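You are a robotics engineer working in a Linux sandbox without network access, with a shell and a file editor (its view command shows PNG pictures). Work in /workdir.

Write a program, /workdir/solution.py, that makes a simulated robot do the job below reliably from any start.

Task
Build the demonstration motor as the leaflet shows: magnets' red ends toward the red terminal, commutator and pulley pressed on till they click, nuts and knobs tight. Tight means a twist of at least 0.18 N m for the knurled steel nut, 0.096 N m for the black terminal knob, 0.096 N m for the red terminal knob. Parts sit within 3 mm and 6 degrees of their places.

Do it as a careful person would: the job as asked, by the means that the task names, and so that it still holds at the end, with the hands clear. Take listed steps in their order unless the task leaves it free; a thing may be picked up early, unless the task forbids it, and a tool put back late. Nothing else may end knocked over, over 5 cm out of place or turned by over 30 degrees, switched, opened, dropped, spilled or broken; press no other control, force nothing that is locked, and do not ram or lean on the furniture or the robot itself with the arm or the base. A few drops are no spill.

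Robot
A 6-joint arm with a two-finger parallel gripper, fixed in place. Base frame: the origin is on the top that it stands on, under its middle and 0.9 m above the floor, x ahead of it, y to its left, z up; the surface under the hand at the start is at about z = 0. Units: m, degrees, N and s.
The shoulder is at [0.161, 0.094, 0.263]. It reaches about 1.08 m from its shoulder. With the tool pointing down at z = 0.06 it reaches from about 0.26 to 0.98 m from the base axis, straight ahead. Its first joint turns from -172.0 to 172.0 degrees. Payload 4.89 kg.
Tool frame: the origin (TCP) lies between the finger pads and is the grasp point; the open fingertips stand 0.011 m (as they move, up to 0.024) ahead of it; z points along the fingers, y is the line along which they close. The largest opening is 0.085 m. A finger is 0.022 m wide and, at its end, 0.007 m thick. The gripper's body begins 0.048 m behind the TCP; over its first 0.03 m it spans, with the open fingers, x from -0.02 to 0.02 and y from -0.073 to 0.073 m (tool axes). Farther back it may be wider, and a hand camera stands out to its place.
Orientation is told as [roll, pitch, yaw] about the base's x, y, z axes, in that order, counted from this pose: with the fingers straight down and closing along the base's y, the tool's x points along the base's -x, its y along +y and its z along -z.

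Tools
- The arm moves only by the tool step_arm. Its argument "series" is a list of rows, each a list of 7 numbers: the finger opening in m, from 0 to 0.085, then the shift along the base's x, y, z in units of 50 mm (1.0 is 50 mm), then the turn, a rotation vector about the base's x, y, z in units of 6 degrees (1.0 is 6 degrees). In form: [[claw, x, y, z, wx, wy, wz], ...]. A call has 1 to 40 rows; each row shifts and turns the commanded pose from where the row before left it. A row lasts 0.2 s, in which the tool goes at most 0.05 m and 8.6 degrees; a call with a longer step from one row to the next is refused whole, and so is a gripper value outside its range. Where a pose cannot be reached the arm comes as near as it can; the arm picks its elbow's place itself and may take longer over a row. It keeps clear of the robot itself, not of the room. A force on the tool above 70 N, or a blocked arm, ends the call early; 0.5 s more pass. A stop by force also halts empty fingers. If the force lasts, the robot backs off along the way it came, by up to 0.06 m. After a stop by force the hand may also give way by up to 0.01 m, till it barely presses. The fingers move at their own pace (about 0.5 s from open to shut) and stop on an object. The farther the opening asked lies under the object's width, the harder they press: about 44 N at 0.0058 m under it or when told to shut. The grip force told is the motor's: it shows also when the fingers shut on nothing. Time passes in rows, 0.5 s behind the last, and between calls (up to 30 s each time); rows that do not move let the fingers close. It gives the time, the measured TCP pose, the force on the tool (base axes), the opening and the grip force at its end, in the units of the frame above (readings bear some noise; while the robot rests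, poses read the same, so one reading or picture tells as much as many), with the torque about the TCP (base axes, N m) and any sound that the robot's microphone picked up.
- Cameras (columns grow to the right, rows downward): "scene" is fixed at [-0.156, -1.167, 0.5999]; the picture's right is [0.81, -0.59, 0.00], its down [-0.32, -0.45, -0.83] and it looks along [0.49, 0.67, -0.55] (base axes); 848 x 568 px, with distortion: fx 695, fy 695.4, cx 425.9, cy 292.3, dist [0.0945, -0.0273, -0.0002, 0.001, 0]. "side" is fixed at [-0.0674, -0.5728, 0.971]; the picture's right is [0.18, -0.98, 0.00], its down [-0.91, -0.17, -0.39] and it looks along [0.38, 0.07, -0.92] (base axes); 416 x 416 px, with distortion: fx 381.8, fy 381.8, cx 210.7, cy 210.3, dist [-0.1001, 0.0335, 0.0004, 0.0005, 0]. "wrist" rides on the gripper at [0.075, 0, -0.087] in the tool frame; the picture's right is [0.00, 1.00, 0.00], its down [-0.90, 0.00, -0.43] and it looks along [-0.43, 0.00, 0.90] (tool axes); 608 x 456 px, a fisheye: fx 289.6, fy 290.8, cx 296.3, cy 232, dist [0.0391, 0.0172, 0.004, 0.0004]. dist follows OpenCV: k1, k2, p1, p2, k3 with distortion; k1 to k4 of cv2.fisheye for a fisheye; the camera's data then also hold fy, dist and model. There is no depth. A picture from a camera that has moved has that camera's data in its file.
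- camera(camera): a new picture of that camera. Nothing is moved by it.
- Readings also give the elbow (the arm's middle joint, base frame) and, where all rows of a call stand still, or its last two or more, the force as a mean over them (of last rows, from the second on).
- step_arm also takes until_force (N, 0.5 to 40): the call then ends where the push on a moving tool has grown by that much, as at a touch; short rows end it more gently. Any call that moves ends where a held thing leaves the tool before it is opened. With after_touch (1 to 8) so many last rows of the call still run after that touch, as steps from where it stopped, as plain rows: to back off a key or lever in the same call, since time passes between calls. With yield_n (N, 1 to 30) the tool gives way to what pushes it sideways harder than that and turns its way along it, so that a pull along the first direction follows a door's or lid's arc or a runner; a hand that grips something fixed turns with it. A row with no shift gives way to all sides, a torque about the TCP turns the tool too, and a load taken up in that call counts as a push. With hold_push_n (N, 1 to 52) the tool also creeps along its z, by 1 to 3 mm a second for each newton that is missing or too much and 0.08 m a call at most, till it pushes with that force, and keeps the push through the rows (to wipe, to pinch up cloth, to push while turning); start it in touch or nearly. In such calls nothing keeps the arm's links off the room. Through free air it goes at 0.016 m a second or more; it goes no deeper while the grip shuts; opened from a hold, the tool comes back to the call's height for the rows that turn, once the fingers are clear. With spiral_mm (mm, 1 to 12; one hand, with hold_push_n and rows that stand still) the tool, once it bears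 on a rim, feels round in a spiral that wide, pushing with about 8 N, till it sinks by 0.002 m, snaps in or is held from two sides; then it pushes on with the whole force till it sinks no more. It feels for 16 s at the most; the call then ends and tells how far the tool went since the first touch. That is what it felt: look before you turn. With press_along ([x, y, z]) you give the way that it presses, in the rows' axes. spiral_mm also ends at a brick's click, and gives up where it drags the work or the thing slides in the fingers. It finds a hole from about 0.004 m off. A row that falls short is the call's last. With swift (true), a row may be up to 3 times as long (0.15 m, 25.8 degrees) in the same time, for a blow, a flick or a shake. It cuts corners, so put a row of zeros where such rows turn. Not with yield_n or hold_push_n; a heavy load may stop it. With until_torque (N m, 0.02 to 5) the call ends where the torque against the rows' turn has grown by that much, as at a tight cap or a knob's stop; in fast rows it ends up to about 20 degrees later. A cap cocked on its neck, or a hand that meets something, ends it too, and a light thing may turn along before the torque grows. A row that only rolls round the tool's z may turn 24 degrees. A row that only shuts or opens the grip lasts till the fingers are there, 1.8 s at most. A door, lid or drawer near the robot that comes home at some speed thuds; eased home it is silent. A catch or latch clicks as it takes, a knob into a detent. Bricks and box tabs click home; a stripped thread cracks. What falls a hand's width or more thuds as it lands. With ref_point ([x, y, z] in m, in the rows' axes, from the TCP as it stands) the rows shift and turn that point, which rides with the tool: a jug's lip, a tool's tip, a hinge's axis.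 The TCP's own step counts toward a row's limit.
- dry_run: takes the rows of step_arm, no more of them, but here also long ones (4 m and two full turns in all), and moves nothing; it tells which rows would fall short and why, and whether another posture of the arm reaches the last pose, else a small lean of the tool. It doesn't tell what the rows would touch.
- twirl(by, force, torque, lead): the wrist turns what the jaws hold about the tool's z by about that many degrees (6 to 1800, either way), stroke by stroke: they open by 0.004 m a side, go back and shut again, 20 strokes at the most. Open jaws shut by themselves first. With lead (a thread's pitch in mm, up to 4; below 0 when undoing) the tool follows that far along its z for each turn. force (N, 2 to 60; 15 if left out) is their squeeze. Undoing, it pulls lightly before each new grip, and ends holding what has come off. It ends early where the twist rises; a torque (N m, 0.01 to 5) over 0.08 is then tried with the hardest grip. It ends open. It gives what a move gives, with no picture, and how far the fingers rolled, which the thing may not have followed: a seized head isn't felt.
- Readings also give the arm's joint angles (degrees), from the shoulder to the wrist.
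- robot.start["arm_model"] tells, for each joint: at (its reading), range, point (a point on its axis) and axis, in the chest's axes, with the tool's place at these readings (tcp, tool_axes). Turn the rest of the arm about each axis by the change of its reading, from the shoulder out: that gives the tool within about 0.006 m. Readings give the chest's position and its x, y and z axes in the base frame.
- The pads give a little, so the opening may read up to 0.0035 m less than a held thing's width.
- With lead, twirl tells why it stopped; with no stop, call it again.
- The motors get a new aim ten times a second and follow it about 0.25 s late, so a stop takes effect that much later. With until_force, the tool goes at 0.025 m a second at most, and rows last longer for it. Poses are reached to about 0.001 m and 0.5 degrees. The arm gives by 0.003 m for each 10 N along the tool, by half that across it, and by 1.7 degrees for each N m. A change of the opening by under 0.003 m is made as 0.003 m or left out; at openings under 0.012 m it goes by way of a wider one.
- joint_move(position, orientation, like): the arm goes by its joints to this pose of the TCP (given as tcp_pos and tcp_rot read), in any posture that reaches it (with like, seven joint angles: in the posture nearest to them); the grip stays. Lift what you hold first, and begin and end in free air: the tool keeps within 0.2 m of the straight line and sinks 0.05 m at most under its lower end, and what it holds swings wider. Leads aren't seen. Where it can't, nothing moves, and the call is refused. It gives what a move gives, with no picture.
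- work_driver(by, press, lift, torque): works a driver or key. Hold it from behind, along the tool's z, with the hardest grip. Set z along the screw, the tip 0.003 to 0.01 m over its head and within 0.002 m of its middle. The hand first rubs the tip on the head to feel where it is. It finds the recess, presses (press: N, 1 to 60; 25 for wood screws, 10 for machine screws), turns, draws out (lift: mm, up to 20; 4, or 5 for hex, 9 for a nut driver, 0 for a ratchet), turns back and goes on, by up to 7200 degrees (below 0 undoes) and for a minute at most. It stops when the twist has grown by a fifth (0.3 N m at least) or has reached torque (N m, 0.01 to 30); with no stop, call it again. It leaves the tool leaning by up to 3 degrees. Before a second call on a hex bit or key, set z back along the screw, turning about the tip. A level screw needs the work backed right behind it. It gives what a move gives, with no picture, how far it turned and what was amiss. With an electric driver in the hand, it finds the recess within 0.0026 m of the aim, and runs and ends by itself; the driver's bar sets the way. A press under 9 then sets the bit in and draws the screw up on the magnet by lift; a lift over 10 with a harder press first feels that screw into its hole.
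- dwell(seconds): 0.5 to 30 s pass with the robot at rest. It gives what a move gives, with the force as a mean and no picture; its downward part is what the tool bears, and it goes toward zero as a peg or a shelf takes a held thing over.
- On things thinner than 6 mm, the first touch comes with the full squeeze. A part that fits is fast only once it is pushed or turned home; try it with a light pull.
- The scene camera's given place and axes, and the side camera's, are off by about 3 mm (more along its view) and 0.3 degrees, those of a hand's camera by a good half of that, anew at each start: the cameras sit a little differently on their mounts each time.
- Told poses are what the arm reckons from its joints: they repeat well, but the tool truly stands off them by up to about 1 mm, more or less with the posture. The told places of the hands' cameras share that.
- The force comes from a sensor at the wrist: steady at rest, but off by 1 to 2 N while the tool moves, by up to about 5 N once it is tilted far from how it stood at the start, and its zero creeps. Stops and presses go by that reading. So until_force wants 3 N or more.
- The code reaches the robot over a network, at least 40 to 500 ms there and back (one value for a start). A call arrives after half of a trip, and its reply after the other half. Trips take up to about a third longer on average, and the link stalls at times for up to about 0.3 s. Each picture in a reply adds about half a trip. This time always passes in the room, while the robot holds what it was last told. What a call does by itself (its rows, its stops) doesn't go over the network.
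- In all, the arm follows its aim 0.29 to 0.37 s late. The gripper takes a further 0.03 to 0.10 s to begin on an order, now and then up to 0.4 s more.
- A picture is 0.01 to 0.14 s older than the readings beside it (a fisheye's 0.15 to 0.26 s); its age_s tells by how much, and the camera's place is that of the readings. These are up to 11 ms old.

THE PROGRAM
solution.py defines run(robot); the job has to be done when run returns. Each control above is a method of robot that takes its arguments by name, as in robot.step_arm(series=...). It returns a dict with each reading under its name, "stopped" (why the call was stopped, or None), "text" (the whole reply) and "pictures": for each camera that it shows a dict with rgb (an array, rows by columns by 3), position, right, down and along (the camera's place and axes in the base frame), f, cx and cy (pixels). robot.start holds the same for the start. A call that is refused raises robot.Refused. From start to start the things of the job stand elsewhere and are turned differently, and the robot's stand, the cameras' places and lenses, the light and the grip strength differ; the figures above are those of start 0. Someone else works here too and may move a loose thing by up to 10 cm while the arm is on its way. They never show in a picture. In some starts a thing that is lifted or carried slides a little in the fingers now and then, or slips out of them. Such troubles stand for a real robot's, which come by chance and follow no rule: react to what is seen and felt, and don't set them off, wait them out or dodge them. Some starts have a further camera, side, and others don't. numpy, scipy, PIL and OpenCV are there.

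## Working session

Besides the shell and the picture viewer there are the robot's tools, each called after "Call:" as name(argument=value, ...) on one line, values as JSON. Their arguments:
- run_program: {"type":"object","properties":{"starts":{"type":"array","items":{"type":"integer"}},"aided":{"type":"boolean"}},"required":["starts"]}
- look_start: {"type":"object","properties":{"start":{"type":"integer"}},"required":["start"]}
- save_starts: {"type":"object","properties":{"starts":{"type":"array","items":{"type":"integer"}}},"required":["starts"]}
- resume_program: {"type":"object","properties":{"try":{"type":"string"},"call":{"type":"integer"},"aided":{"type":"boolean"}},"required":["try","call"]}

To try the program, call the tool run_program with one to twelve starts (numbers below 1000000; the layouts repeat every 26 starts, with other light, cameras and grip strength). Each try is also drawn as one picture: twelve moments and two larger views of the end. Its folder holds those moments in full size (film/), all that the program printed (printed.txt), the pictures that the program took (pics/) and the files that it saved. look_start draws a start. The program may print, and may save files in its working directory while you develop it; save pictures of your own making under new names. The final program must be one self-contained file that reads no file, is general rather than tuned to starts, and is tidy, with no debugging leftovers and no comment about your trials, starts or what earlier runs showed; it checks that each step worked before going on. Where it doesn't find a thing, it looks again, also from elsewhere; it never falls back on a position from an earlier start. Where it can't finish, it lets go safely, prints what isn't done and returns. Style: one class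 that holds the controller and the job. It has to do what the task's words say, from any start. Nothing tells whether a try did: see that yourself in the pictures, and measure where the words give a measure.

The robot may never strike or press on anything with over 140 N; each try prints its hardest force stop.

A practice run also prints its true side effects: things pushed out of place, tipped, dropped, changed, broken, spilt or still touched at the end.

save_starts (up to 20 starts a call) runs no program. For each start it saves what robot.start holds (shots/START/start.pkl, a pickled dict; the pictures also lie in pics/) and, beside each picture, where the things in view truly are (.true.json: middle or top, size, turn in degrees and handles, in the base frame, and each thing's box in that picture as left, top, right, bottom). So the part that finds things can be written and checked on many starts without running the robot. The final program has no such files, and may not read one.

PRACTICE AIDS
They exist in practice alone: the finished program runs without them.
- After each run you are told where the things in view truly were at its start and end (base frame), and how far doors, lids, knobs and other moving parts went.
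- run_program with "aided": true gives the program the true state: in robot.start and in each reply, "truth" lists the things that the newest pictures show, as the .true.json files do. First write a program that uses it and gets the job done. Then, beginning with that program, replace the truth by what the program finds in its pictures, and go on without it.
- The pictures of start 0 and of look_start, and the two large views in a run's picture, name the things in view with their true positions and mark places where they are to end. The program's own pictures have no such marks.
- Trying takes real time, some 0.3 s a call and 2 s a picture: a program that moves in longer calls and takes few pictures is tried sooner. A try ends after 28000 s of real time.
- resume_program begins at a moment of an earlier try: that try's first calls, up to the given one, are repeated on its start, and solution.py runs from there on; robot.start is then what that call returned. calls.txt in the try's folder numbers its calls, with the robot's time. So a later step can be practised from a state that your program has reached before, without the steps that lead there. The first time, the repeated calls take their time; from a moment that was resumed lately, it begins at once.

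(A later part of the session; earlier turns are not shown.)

```bash
cd /workdir/dev; cat p3_vision.py p4_arm.py
```

```text
# ---------------------------------------------------------------- pictures

TABLE_COLOUR = np.array([170.0, 152.0, 126.0])
SHADE_LOW, SHADE_STEP, SHADE_BINS = np.array([2.3, -0.9, -1.9]), np.array([0.15, 0.025, 0.025]), (26, 112, 120)

# For each paint, blobs of (share, three mean tones, their three spreads) once the picture is balanced.
PAINTS = {
    TABLE: [(0.90, 5.01, 0.11, -0.18, 0.16, 0.020, 0.025), (0.10, 4.67, 0.12, -0.20, 0.19, 0.022, 0.026)],
    WOOD: [(0.51, 4.87, 0.28, -0.42, 0.19, 0.023, 0.041), (0.49, 4.56, 0.31, -0.48, 0.23, 0.027, 0.038)],
    PAPER: [(1.00, 4.98, 0.08, -0.10, 0.21, 0.018, 0.023)],
    GREEN: [(0.89, 4.14, -0.34, -0.18, 0.30, 0.056, 0.032), (0.11, 4.41, -0.16, -0.16, 0.27, 0.109, 0.046)],
    BRASS: [(0.73, 4.24, 0.34, -1.12, 0.20, 0.029, 0.146), (0.16, 3.77, 0.53, -1.32, 0.18, 0.088, 0.189),
            (0.11, 5.24, 0.14, -0.79, 0.17, 0.073, 0.245)],
    YELLOW: [(0.82, 4.60, 0.35, -1.42, 0.15, 0.021, 0.129), (0.18, 4.95, 0.28, -0.89, 0.12, 0.026, 0.077)],
    COPPER: [(0.54, 4.10, 0.76, -0.70, 0.25, 0.045, 0.067), (0.25, 4.15, 0.59, -0.51, 0.47, 0.101, 0.103),
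             (0.21, 4.12, 0.35, -0.22, 0.28, 0.115, 0.093)],
    RED: [(0.45, 4.32, 1.13, -0.12, 0.18, 0.099, 0.044), (0.37, 4.88, 0.57, -0.06, 0.28, 0.254, 0.028),
          (0.17, 3.65, 1.04, -0.25, 0.19, 0.179, 0.095)],
    BLUE: [(0.81, 4.40, -0.26, 0.50, 0.34, 0.099, 0.081), (0.19, 5.10, -0.02, 0.14, 0.24, 0.035, 0.066)],
    IRON: [(0.62, 3.80, 0.10, -0.15, 0.33, 0.036, 0.046), (0.30, 4.44, 0.04, -0.00, 0.30, 0.028, 0.035),
           (0.08, 3.85, 0.27, -0.36, 0.17, 0.041, 0.078)],
    STEEL: [(0.50, 4.99, 0.08, -0.07, 0.16, 0.018, 0.020), (0.42, 5.32, 0.04, -0.03, 0.18, 0.022, 0.026),
            (0.08, 4.46, 0.21, -0.29, 0.18, 0.092, 0.122)],
    WHITE: [(0.66, 5.32, 0.10, -0.17, 0.14, 0.023, 0.026), (0.34, 5.04, 0.13, -0.19, 0.19, 0.026, 0.024)],
    CREAM: [(0.82, 4.84, 0.14, -0.25, 0.19, 0.024, 0.032), (0.18, 4.53, 0.18, -0.30, 0.19, 0.027, 0.037)],
    DARK: [(0.77, 3.49, 0.19, -0.20, 0.29, 0.066, 0.099), (0.23, 3.88, 0.06, -0.04, 0.33, 0.031, 0.039)],
}


def tones(rgb):
    """Brightness, and red and blue against green, all as logarithms."""
    logs = np.log(rgb + 10.0)
    return np.stack([logs.mean(-1), logs[..., 0] - logs[..., 1], logs[..., 2] - logs[..., 1]], -1)


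@lru_cache(maxsize=None)
def paint_table():
    """For each paint and shade: from -1, surely another paint, to 1, surely this one."""
    shades = SHADE_LOW + SHADE_STEP * (np.indices(SHADE_BINS).reshape(3, -1).T + 0.5)
    density = np.full((ANY, len(shades)), 1e-3)
    for paint, blobs in PAINTS.items():
        for share, *blob in blobs:
            middle, spread = np.array(blob[:3]), np.array(blob[3:])
            offness = (((shades - middle) / spread) ** 2).sum(1)
            density[paint] += share / 15.75 / spread.prod() * (1 + offness / 10) ** -6.5
    common = np.full(ANY, 0.02)
    common[[TABLE, WOOD, GREEN]] = 0.45, 0.2, 0.1
    odds = density / (common @ density + 0.01 - common[:, None] * density)
    return np.vstack([np.clip(np.log(odds) / 2.5, -1, 1), np.zeros(len(shades))]).astype(np.float32)


class View:
    """A picture with its camera. With the fingers' opening it is one of the hand's camera, and tells the tool's pose."""

    def __init__(self, picture, opening=None):
        self.told = frame(picture["position"])
        self.told[:3, :3] = Rotation.from_matrix(np.array([picture[k] for k in ("right", "down", "along")]).T).as_matrix()
        self.tool, self.opening = self.told @ inverse(CAMERA), opening
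        self.smooth = cv2.GaussianBlur(picture["rgb"].astype(np.float32), (0, 0), 0.6)
        self.focal = np.array([picture["f"], picture.get("fy", picture["f"])])
        self.centre = np.array([picture["cx"], picture["cy"]])
        self.lens = np.r_[picture.get("dist", []), np.zeros(5)]
        self.fisheye = picture.get("model") == "fisheye"
        self.size = np.array(self.smooth.shape[1::-1])
        self.shade = None
        self.mount(np.zeros(6))
        self.lit = np.zeros(self.size[::-1], np.uint8)
        self.lit[3:-3, 3:-3] = 1
        if self.fisheye:
            self.lit *= norm(np.indices(self.size).T - self.centre) < 1.06 * self.focal[0]
        self.clear = self.lit.copy()
        if opening is not None:
            for piece in hand_shape(round(opening / MM), False).corners:
                outline = cv2.convexHull(self.project(apply(self.tool, piece)).astype(np.int32))
                cv2.fillConvexPoly(self.clear, outline, 0)
                cv2.polylines(self.clear, [outline], True, 0, 11)

    def mount(self, offset):
        """Sets how the camera sits off its told place: a shift and a turn (radians) in its own axes."""
        pose = self.told @ frame(offset[:3], np.degrees(offset[3:]))
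        self.eye, self.axes = pose[:3, 3], pose[:3, :3]

    def project(self, points):
        seen = (points - self.eye) @ self.axes
        x, y, z, k = seen[..., 0], seen[..., 1], seen[..., 2], self.lens
        if self.fisheye:
            radius = np.sqrt(x * x + y * y) + 1e-12
            angle = np.arctan2(radius, z)
            square = angle * angle
            scale = angle / radius * (1 + square * (k[0] + square * (k[1] + square * (k[2] + square * k[3]))))
            x, y = x * scale, y * scale
        else:
            x, y = (np.clip(v / np.maximum(z, 1e-6), -1.2, 1.2) for v in (x, y))
            square = x * x + y * y
            scale = 1 + square * (k[0] + square * (k[1] + square * k[4])) + 2 * (k[2] * y + k[3] * x)
            x, y = x * scale + k[3] * square, y * scale + k[2] * square
        return np.stack([x * self.focal[0] + self.centre[0], y * self.focal[1] + self.centre[1]], -1)

    def pixel(self, spots):
        """Index of the pixels at these spots; spots outside fall on the border, which is never clear."""
        column, row = (np.clip(spots[..., k] + 0.5, 0, self.size[k] - 1).astype(int) for k in (0, 1))
        return row, column

    def sees(self, points):
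        return self.clear[self.pixel(self.project(points))] > 0

    def balance(self, table):
        """Sorts the pixels into shades, given the colour that the table has for this camera."""
        rgb = self.smooth * (TABLE_COLOUR / table).astype(np.float32)
        first = tones(rgb[::4, ::4]) - tones(TABLE_COLOUR)
        bare = (norm(first[..., 1:]) < 0.05) & (self.clear[::4, ::4] > 0)
        if bare.mean() > 0.03:
            usual = np.percentile(first[bare, 0], 70)
            weight = bare * np.exp(3 * np.minimum(first[..., 0] - usual, 0))
            total, weight = (cv2.GaussianBlur(layer, (0, 0), 9) for layer in (weight * (first[..., 0] - usual), weight))
            light = cv2.resize(usual + total / (weight + 0.01), self.size, interpolation=cv2.INTER_LINEAR)
            rgb = rgb * np.exp(-light[..., None])
        bins = ((tones(rgb) - SHADE_LOW) / SHADE_STEP).astype(int)
        self.shade = np.ravel_multi_index(np.moveaxis(bins, -1, 0), SHADE_BINS, mode="clip").astype(np.int32)
        self.balanced = rgb

    def blockers(self, things, middle, radius):
        """The pieces of these things that may stand between the eye and a ball."""
        sight, hulls = middle - self.eye, []
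        for thing in things:
            centres = apply(thing.pose, thing.shape.centres) - self.eye
            along = np.clip(centres @ sight / (sight @ sight), 0, 1)
            near = np.flatnonzero(norm(centres - along[:, None] * sight) < thing.shape.radii + radius)
            hulls += [thing.shape.hulls[k] @ inverse(thing.pose) for k in near]
        return Solid(hulls) if hulls else None

    @cached_property
    def slopes(self):
        """Each pixel's structure tensor, on a scale where 1 is a plain edge."""
        dx, dy = (cv2.Sobel(self.smooth, -1, *order, scale=1 / 8) for order in ((1, 0), (0, 1)))
        plain = 7 + 0.1 * self.smooth.mean(-1, keepdims=True)
        return np.stack([dot(a, b) for a, b in ((dx, dx), (dx, dy), (dy, dy))], -1) / plain ** 2

    def edges_at(self, spots, normals):
        """How plain an edge with this normal lies at each spot (0 to 1)."""
        xx, xy, yy = np.moveaxis(self.slopes[self.pixel(spots)], -1, 0)
        x, y = np.moveaxis(normals, -1, 0)
        across = np.clip(xx * x * x + 2 * xy * x * y + yy * y * y, 0, xx + yy)
        return np.clip(np.sqrt(across) - np.sqrt(xx + yy - across), 0, 1)

    def edges_near(self, spots, normals, reach):
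        """For each spot: how far along its normal the likeliest edge lies, and how plain it is (0 to 1)."""
        steps = np.arange(-reach - 1, reach + 1.01, 0.5)
        line = (spots[:, None] + steps[:, None] * normals[:, None]).astype(np.float32)
        profile = cv2.remap(self.smooth, line[..., 0], line[..., 1], cv2.INTER_CUBIC, borderMode=cv2.BORDER_REPLICATE)
        slope = norm(profile[:, 2:] - profile[:, :-2])
        before, here, after, steps = slope[:, :-2], slope[:, 1:-1], slope[:, 2:], steps[2:-2]
        merit = ((here >= before) & (here > after)) * np.sqrt(here) * np.exp(-(steps / reach) ** 2)
        best = np.arange(len(spots)), merit.argmax(1)
        bend = np.minimum((before - 2 * here + after)[best], -1e-6)
        offset = steps[best[1]] + np.clip(0.25 * (before - after)[best] / bend, -0.25, 0.25)
        contrast = (here[best] - 2.5) / (5 + 0.1 * profile.mean((1, 2)))
        return offset, np.clip(contrast, 0, 1) * (merit[best] > 0)


class Sighting:
    """One thing in one picture, with whatever may hide it."""

    def __init__(self, thing, view, others=(), held=False):
        self.shape, self.view = thing.shape, view
        self.usable = view.lit if held else view.clear
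        fingers = [Thing(hand_shape(round(view.opening / MM), False), view.tool)] if held else []
        self.blockers = view.blockers([*others, *fingers], thing.middle, thing.shape.radius + 5 * MM)

    def open_to_view(self, points):
        spots = self.view.project(points)
        seen = self.usable[self.view.pixel(spots)] > 0
        if self.blockers:
            seen[seen] = ~self.blockers.hides(points[seen], self.view.eye)
        return seen, spots[seen]

    def share(self, pose):
        """How much of the thing nothing else hides."""
        return self.open_to_view(apply(pose, self.shape.few_faces["point"][:60]))[0].mean()

    def edges(self, pose, reach):
        """The visible edge samples: place, normal in the picture, length in pixels, offset found, plainness."""
        drawn = self.shape.drawn_edges(apply(inverse(pose), self.view.eye))
        points = apply(pose, self.shape.edges["point"][drawn])
        seen, spots = self.open_to_view(points)
        if not seen.any():
            return None
        points = points[seen]
        run = self.view.project(points + self.shape.edges["run"][drawn[seen]] @ pose[:3, :3].T) - spots
        normals = unit(run)[:, ::-1] * [1, -1]
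        return points, normals, np.minimum(norm(run), 4), *self.view.edges_near(spots, normals, reach)

    def scan(self, pose, poses):
        """A quick measure, for many poses near one, of how plain the edges are where each would put them."""
        found = self.edges(pose, 2.0)
        if found is None:
            return np.zeros(len(poses))
        points, normals, length = (values[::1 + len(values) // 200] for values in found[:3])
        moved = apply(inverse(pose), points) @ poses[:, :3, :3].transpose(0, 2, 1) + poses[:, None, :3, 3]
        return self.view.edges_at(self.view.project(moved), normals) @ length / length.sum()

    def snugness(self, pose):
        """The share of the visible edges that lie right on edges of the picture."""
        found = self.edges(pose, 2.0)
        if found is None:
            return 0.0
        _, _, length, offset, plain = found
        return length @ (plain * np.exp(-(offset / 0.6) ** 2)) / length.sum()

    def match(self, pose):
        """Sums over the visible edges (length, length borne out) and faces (area, area of the right paint)."""
        found = self.edges(pose, 2.0)
        if found is None:
            return np.zeros(4)
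        _, _, length, offset, plain = found
        faces, eye = self.shape.faces, apply(inverse(pose), self.view.eye)
        shown = self.shape.shown_faces(eye)
        shown = shown[faces["paint"][shown] != ANY]
        seen, spots = self.open_to_view(apply(pose, faces["point"][shown]))
        shown = shown[seen]
        sight = eye - faces["point"][shown]
        area = dot(sight, faces["area"][shown]) / norm(sight) ** 3 * self.view.focal.prod()
        paint = paint_table()[faces["paint"][shown], self.view.shade[self.view.pixel(spots)]]
        return np.array([length.sum(), length @ (plain * np.exp(-(offset / 1.2) ** 2)), area.sum(), area @ paint])


class Outline:
    """A shape's edges just as one picture shows them, to follow the thing closely in later pictures."""

    def __init__(self, sighting, pose):
        shape, eye = sighting.shape, apply(inverse(pose), sighting.view.eye)
        self.middle, self.radius = shape.middle, shape.radius
        drawn = shape.drawn_edges(eye)
        drawn = drawn[sighting.open_to_view(apply(pose, shape.edges["point"][drawn]))[0]]
        points, normals, _, offset, plain = sighting.edges(pose, 2.0)
        aside = unit(np.cross(shape.edges["point"][drawn] - eye, shape.edges["run"][drawn]))
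        pixels = dot(sighting.view.project(points + MM * aside @ pose[:3, :3].T) - sighting.view.project(points), normals)
        keep = (plain > 0.3) & (np.abs(pixels) > 0.2)
        self.edges = dict(point=shape.edges["point"][drawn][keep] + MM * aside[keep] * (offset / pixels)[keep, None],
                          run=shape.edges["run"][drawn][keep])

    def drawn_edges(self, eye):
        return np.arange(len(self.edges["point"]))


def likeness(sightings, pose):
    """How well the pictures bear out the edges (0 to 1) and the paint (-1 to 1) of a thing at this pose."""
    length, borne_out, area, painted = sum((s.match(pose) for s in sightings), np.zeros(4))
    return borne_out / (length + 10), painted / (area + 10)


def fit_edges(sightings, pose, spread, reaches, axes=np.eye(3), mount=None, hinge=None):
    """Moves the pose till the shape's edges lie on those in the pictures.

    spread: how far it may be off along (mm) and about (degrees) the given axes. reaches: how many pixels far each
    round looks. With mount, the camera's own offset is found too and written into it. The shape turns about its
    middle, or about its point hinge.
    """
    if not sightings:
        return pose
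    hinge = sightings[0].shape.middle if hinge is None else hinge
    pivot, start = apply(pose, hinge), pose
    scale = np.r_[np.multiply(spread[:3], MM), np.radians(spread[3:]), np.repeat([2 * MM, 0.005], 3) * (mount is not None)]
    state = np.zeros(12)
    if mount is not None:
        state[6:] = mount / scale[6:]
    for reach in reaches:
        rows, offsets, weights = [], [], []
        for sighting in sightings:
            found, view = sighting.edges(pose, reach), sighting.view
            if found is None:
                continue
            points, normals, length, offset, plain = found
            spots = view.project(points + np.vstack([np.zeros(3), 1e-5 * np.eye(3)])[:, None])
            slope = dot(spots[1:] - spots[0], normals).T / 1e-5
            rows.append(np.c_[slope @ axes, np.cross(points - apply(pose, hinge), slope) @ axes,
                              -slope @ view.axes, -np.cross(points - view.eye, slope) @ view.axes] * scale)
            offsets.append(offset)
            weights.append(length * plain / 3)
        if not rows:
            break
        rows, offsets, weights = np.vstack(rows), np.concatenate(offsets), np.concatenate(weights)
        step = np.zeros(12)
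        for tolerance in (0.8 * reach, 0.5 * reach, 0.3 * reach, 0.3 * reach):
            trust = weights / (1 + ((offsets - rows @ step) / tolerance) ** 2)
            step = np.linalg.solve(rows.T @ (rows * trust[:, None]) + np.eye(12), rows.T @ (trust * offsets) - state)
        state += step
        change = state * scale
        pose = shifted(turned(start, np.degrees(axes @ change[3:6]), pivot), axes @ change[:3])
        if mount is not None:
            mount[:] = change[6:]
            for sighting in sightings:
                sighting.view.mount(mount)
    return pose


# ---------------------------------------------------------------- the arm

def thinned(points, cell):
    return points[np.unique(np.floor(points / cell).astype(int), axis=0, return_index=True)[1]]


@lru_cache(maxsize=None)
def hand_probes(opening_mm):
    """Points on the fingers and, fewer, on the rest of the hand."""
    shape = hand_shape(opening_mm)
    points = np.vstack([shape.edges["point"], shape.faces["point"]])
    fingers = points[:, 2] > -0.04
    return thinned(points[fingers], 4 * MM), thinned(points[~fingers], 11 * MM)


class Posture:
    """The arm with its elbow up, for one tool pose or many. Its leeway, roughly in m, is negative past a limit."""

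    SHOULDER = np.array([0.06, 0.0, 0.263])
    UPPER, FORE, SIDE, LINK, TOOL = 0.425, 0.392, 0.134, 0.1, 0.242
    MAST = np.array([-0.1, -0.18])
    MAST_GAPS = np.array([0.117, 0.1, 0.086, 0.088, 0.104, 0.09, 0.15])

    def __init__(self, tool):
        x, z = tool[..., :3, 0], tool[..., :3, 2]
        wrist = tool[..., :3, 3] - self.TOOL * z - self.SHOULDER
        radius = np.maximum(norm(wrist[..., :2]), self.SIDE)
        swing = np.arctan2(wrist[..., 1], wrist[..., 0]) - np.arcsin(self.SIDE / radius)
        ahead = np.stack([np.cos(swing), np.sin(swing), 0 * swing], -1)
        left = np.cross(UP, ahead)
        link = unit(np.cross(z, left))
        end = wrist - self.LINK * link - self.SIDE * left
        span = norm(end)
        cosine = (span ** 2 + self.UPPER ** 2 - self.FORE ** 2) / (2 * span * self.UPPER)
        lift = np.arctan2(dot(end, ahead), end[..., 2]) - np.arccos(np.clip(cosine, -1, 1))
        elbow = self.UPPER * (np.sin(lift)[..., None] * ahead + np.cos(lift)[..., None] * UP)
        self.swing = np.degrees(swing)
        self.roll = np.degrees(np.arctan2(dot(np.cross(x, link), z), -dot(x, link)))
        forearm = [end + k * (elbow - end) for k in np.linspace(0, 1, 6)]
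        gaps = norm((np.stack(forearm + [elbow + self.SIDE * left], -2) + self.SHOULDER)[..., :2] - self.MAST)
        self.leeway = np.min([self.UPPER + self.FORE - 0.003 - span, span - 0.17, radius - 0.23, (gaps - self.MAST_GAPS).min(-1),
                              0.002 * (170 - np.abs(self.roll)), 0.2 * (0.9 - np.abs(dot(z, left)))], 0)
        self.links = np.stack(forearm[:3] + [end + k * left for k in (0.07, self.SIDE)]
                              + [wrist - self.LINK * link / 2], -2) + self.SHOULDER


def lean_of(tools):
    return np.degrees(np.arccos(np.clip(-tools[..., 2, 2], -1, 1)))


def polar(tool):
    """A tool pose as bearing, radius and height about the arm's column, and as heading and lean against that bearing."""
    offset = tool[:3, 3] - Posture.SHOULDER * [1, 1, 0]
    bearing = np.degrees(np.arctan2(offset[1], offset[0]))
    local = flat(yaw=-bearing) @ tool
    return np.r_[bearing, norm(offset[:2]), offset[2], yaw_of(inverse(tipped(-local[:3, 2])) @ local @ HAND_DOWN), -local[:2, 2]]


def from_polar(bearing, radius, height, heading, *lean):
    tip = tipped(np.r_[lean, np.sqrt(1 - dot(lean, lean))])
    return flat(*Posture.SHOULDER[:2], height, bearing) @ flat(radius) @ tip @ flat(yaw=heading) @ HAND_DOWN


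def arc(start, goal, detour, pace):
    """Tool poses, a row apart, that swing from start to goal. A detour lists stations on the way, each as its
    share of the way, its bearing against the direct way, its radius and its height."""
    first, last = polar(start), polar(goal)
    unwound = first[3] - np.diff(Posture(np.array([start, goal])).roll)[0]
    last[3] = unwound + wrapped(last[3] - unwound)
    stations = [first] + [first + share * (last - first) for share, *_ in detour] + [last]
    for station, (_, aside, radius, height) in zip(stations[1:], detour):
        station[:3] = station[0] + aside, radius, height
    poses = [start]
    for a, b in zip(stations, stations[1:]):
        way = b - a
        length = norm(np.r_[np.radians(way[0]) * max(a[1], b[1]), way[1:3]])
        count = int(max(length, np.hypot(way[0] + way[3], 75 * norm(way[4:])) / 200) / pace) + 1
        poses += [from_polar(*(a + way * (k + 1) / count)) for k in range(count)]
    return np.array(poses)


def detours(start, goal, count):
    """No detour, then some at random, the shorter ones first."""
    dice = np.random.default_rng(0)
    ends = polar(start)[1:3], polar(goal)[1:3]
    ways = [[(share, dice.uniform(-15, 15), dice.uniform(0.4, 0.95), dice.uniform(0.08, 0.3)) for share in shares]
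            for shares in ((0.5,), (0,), (1,), (0, 0.5), (0.5, 1), (0, 1)) for _ in range(count // 6)]

    def length(way):
        stations = [(0, *ends[0]), *((aside / 80, radius, height) for _, aside, radius, height in way), (0, *ends[1])]
        return norm(np.diff(stations, axis=0)).sum()

    return [[]] + sorted(ways, key=length)


# ---------------------------------------------------------------- free space

class Terrain:
    """The height of the things on the bench over a square round a point."""

    MARGINS = (1.5 * MM, 4 * MM, 8 * MM, 14 * MM)

    def __init__(self, things, centre, half=0.3, cell=MM):
        self.cell, self.corner, self.size = cell, np.asarray(centre[:2]) - half, int(2 * half / cell)
        self.heights = np.zeros((self.size, self.size), np.float32)
        self.grown = {}
        for thing in things:
            for corners, hull in zip(thing.shape.corners, thing.shape.hulls):
                self.add(apply(thing.pose, corners), hull @ inverse(thing.pose))

    def add(self, corners, hull):
        cells = (corners[:, :2] - self.corner) / self.cell
        low, high = (np.clip(bound, 0, self.size).astype(int) for bound in (cells.min(0), cells.max(0) + 2))
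        if (high <= low).any():
            return
        x, y = (self.corner[k] + self.cell * np.arange(low[k], high[k]) for k in (0, 1))
        top, bottom = np.full((len(x), len(y)), 1.0), np.full((len(x), len(y)), -1.0)
        for a, b, c, d in hull:
            level = -(a * x[:, None] + b * y + d - 0.4 * self.cell * np.hypot(a, b)) / (c if abs(c) > 1e-6 else 1e-6)
            top, bottom = (np.minimum(top, level), bottom) if c > -1e-6 else (top, np.maximum(bottom, level))
        patch = self.heights[low[0]:high[0], low[1]:high[1]]
        np.maximum(patch, np.where(top >= bottom, top, 0), out=patch, casting="unsafe")

    def under(self, points, margin=0.0):
        """The greatest height within margin of each point; for a negative margin, the least."""
        reach = int(round(margin / self.cell))
        if reach not in self.grown:
            disc = cv2.getStructuringElement(cv2.MORPH_ELLIPSE, (2 * abs(reach) + 1,) * 2)
            self.grown[reach] = (cv2.dilate if reach > 0 else cv2.erode)(self.heights, disc)
        cells = np.clip((points[..., :2] - self.corner) / self.cell + 0.5, 0, self.size - 1).astype(int)
        return self.grown[reach][cells[..., 0], cells[..., 1]]

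    def headroom(self, poses, points, margin):
        """For each pose, how far the lowest of the points that ride on it stays above the terrain."""
        placed = points @ poses[:, :3, :3].transpose(0, 2, 1) + poses[:, None, :3, 3]
        return (placed[..., 2] - self.under(placed, margin)).min(1)

    def clears(self, posture):
        """Whether the arm's wrist and forearm stay off the terrain."""
        return (posture.links[..., 2] - self.under(posture.links, 0.06)).min(-1) > 0.06

    def room(self, tools, openings, best=3):
        """For each tool pose: 0 where the hand would touch something, up to best where it has ample room."""
        grade = np.zeros(len(tools), int)
        alive = np.arange(len(tools))
        for level in range(best):
            for which, above in enumerate((1.5 * MM, 3 * MM)):
                for opening in openings:
                    probes = hand_probes(round(opening / MM))[which]
                    alive = alive[self.headroom(tools[alive], probes, self.MARGINS[level + which]) > above]
            grade[alive] += 1
        return grade


Grasps = namedtuple("Grasps", "tool width family cost skew")
PAD_SPOTS = [(11, 0), (7, 0), (5, 0), (3, 0), (2, 5), (2, -5), (3, 9), (3, -9), (0, 0), (-1, 2), (-1, -2)]


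def contact_patch(shape, width, point, line):
    """The points between two pads that close along a line where they would touch the shape."""
    across = np.eye(3)[np.abs(line) < 0.5]
    points = point + np.mgrid[-20:21, -20:21].reshape(2, -1).T @ across * MM
    gaps = np.maximum(*(shape.distance(points + side * line * (width / 2 + MM)) for side in (1, -1)))
    return points[np.abs(gaps - gaps[len(gaps) // 2]) < (0.3 if line[2] else 0.05) * MM]


@lru_cache(maxsize=None)
def grasps_of(kind):
    """Ways to take a part, as tool poses in its own frame. All of one family come to the same hold: they differ by
    the part's roundness, or by a skew of the pads against flat faces, which the part follows as the fingers shut.
    PAD_SPOTS tells where on the pads the pinch lies: so many mm behind their tips and beside their middle."""
    rows = []
    spins = [flat(yaw=yaw) for yaw in (range(0, 360, 10) if kind.round else [0])]
    for number, (width, point, line) in enumerate(kind.pinches):
        hand, lines = hand_shape(round(width / MM) + 4), [ALONG_Y] if line is None else [line, -line]
        patch = contact_patch(kind.shape, width, point, lines[0])
        for y, pitch, (bite, aside) in product(lines, [0] if kind.round and line is not None else np.arange(0, 360, 7.5), PAD_SPOTS):
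            z = frame(turn=y * pitch)[:3, :3] @ (ALONG_X if abs(y[2]) > 0.5 else -UP)
            tool = np.eye(4)
            tool[:3] = np.c_[np.cross(y, z), y, z, point + z * (bite * MM - tip_reach(width)) + np.cross(y, z) * aside * MM]
            touched = apply(inverse(tool), patch)
            touched = touched[(np.abs(touched[:, 0]) < 9.5 * MM) & (touched[:, 2] < tip_reach(width) - 1.5 * MM)]
            if len(touched) >= 3 and hand.distance(apply(inverse(tool), kind.shape.probes)).min() > MM:
                family, cost = len(rows), 0.7 * number + (8 / bite if bite > 2 else 5 - bite / 2) + max(36 / len(touched) - 4, 0)
                rows += [(spin @ tool, width, family, cost, 0) for spin in spins]
                rows += [(turned(tool, tool[:3, 0] * skew, point), width, family, cost + 3 + 0.3 * abs(skew), skew)
                         for skew in ((-12, -6, 6, 12) if kind is BRIDGE and bite >= 3 else ())]
    return Grasps(*map(np.array, zip(*rows)))
```

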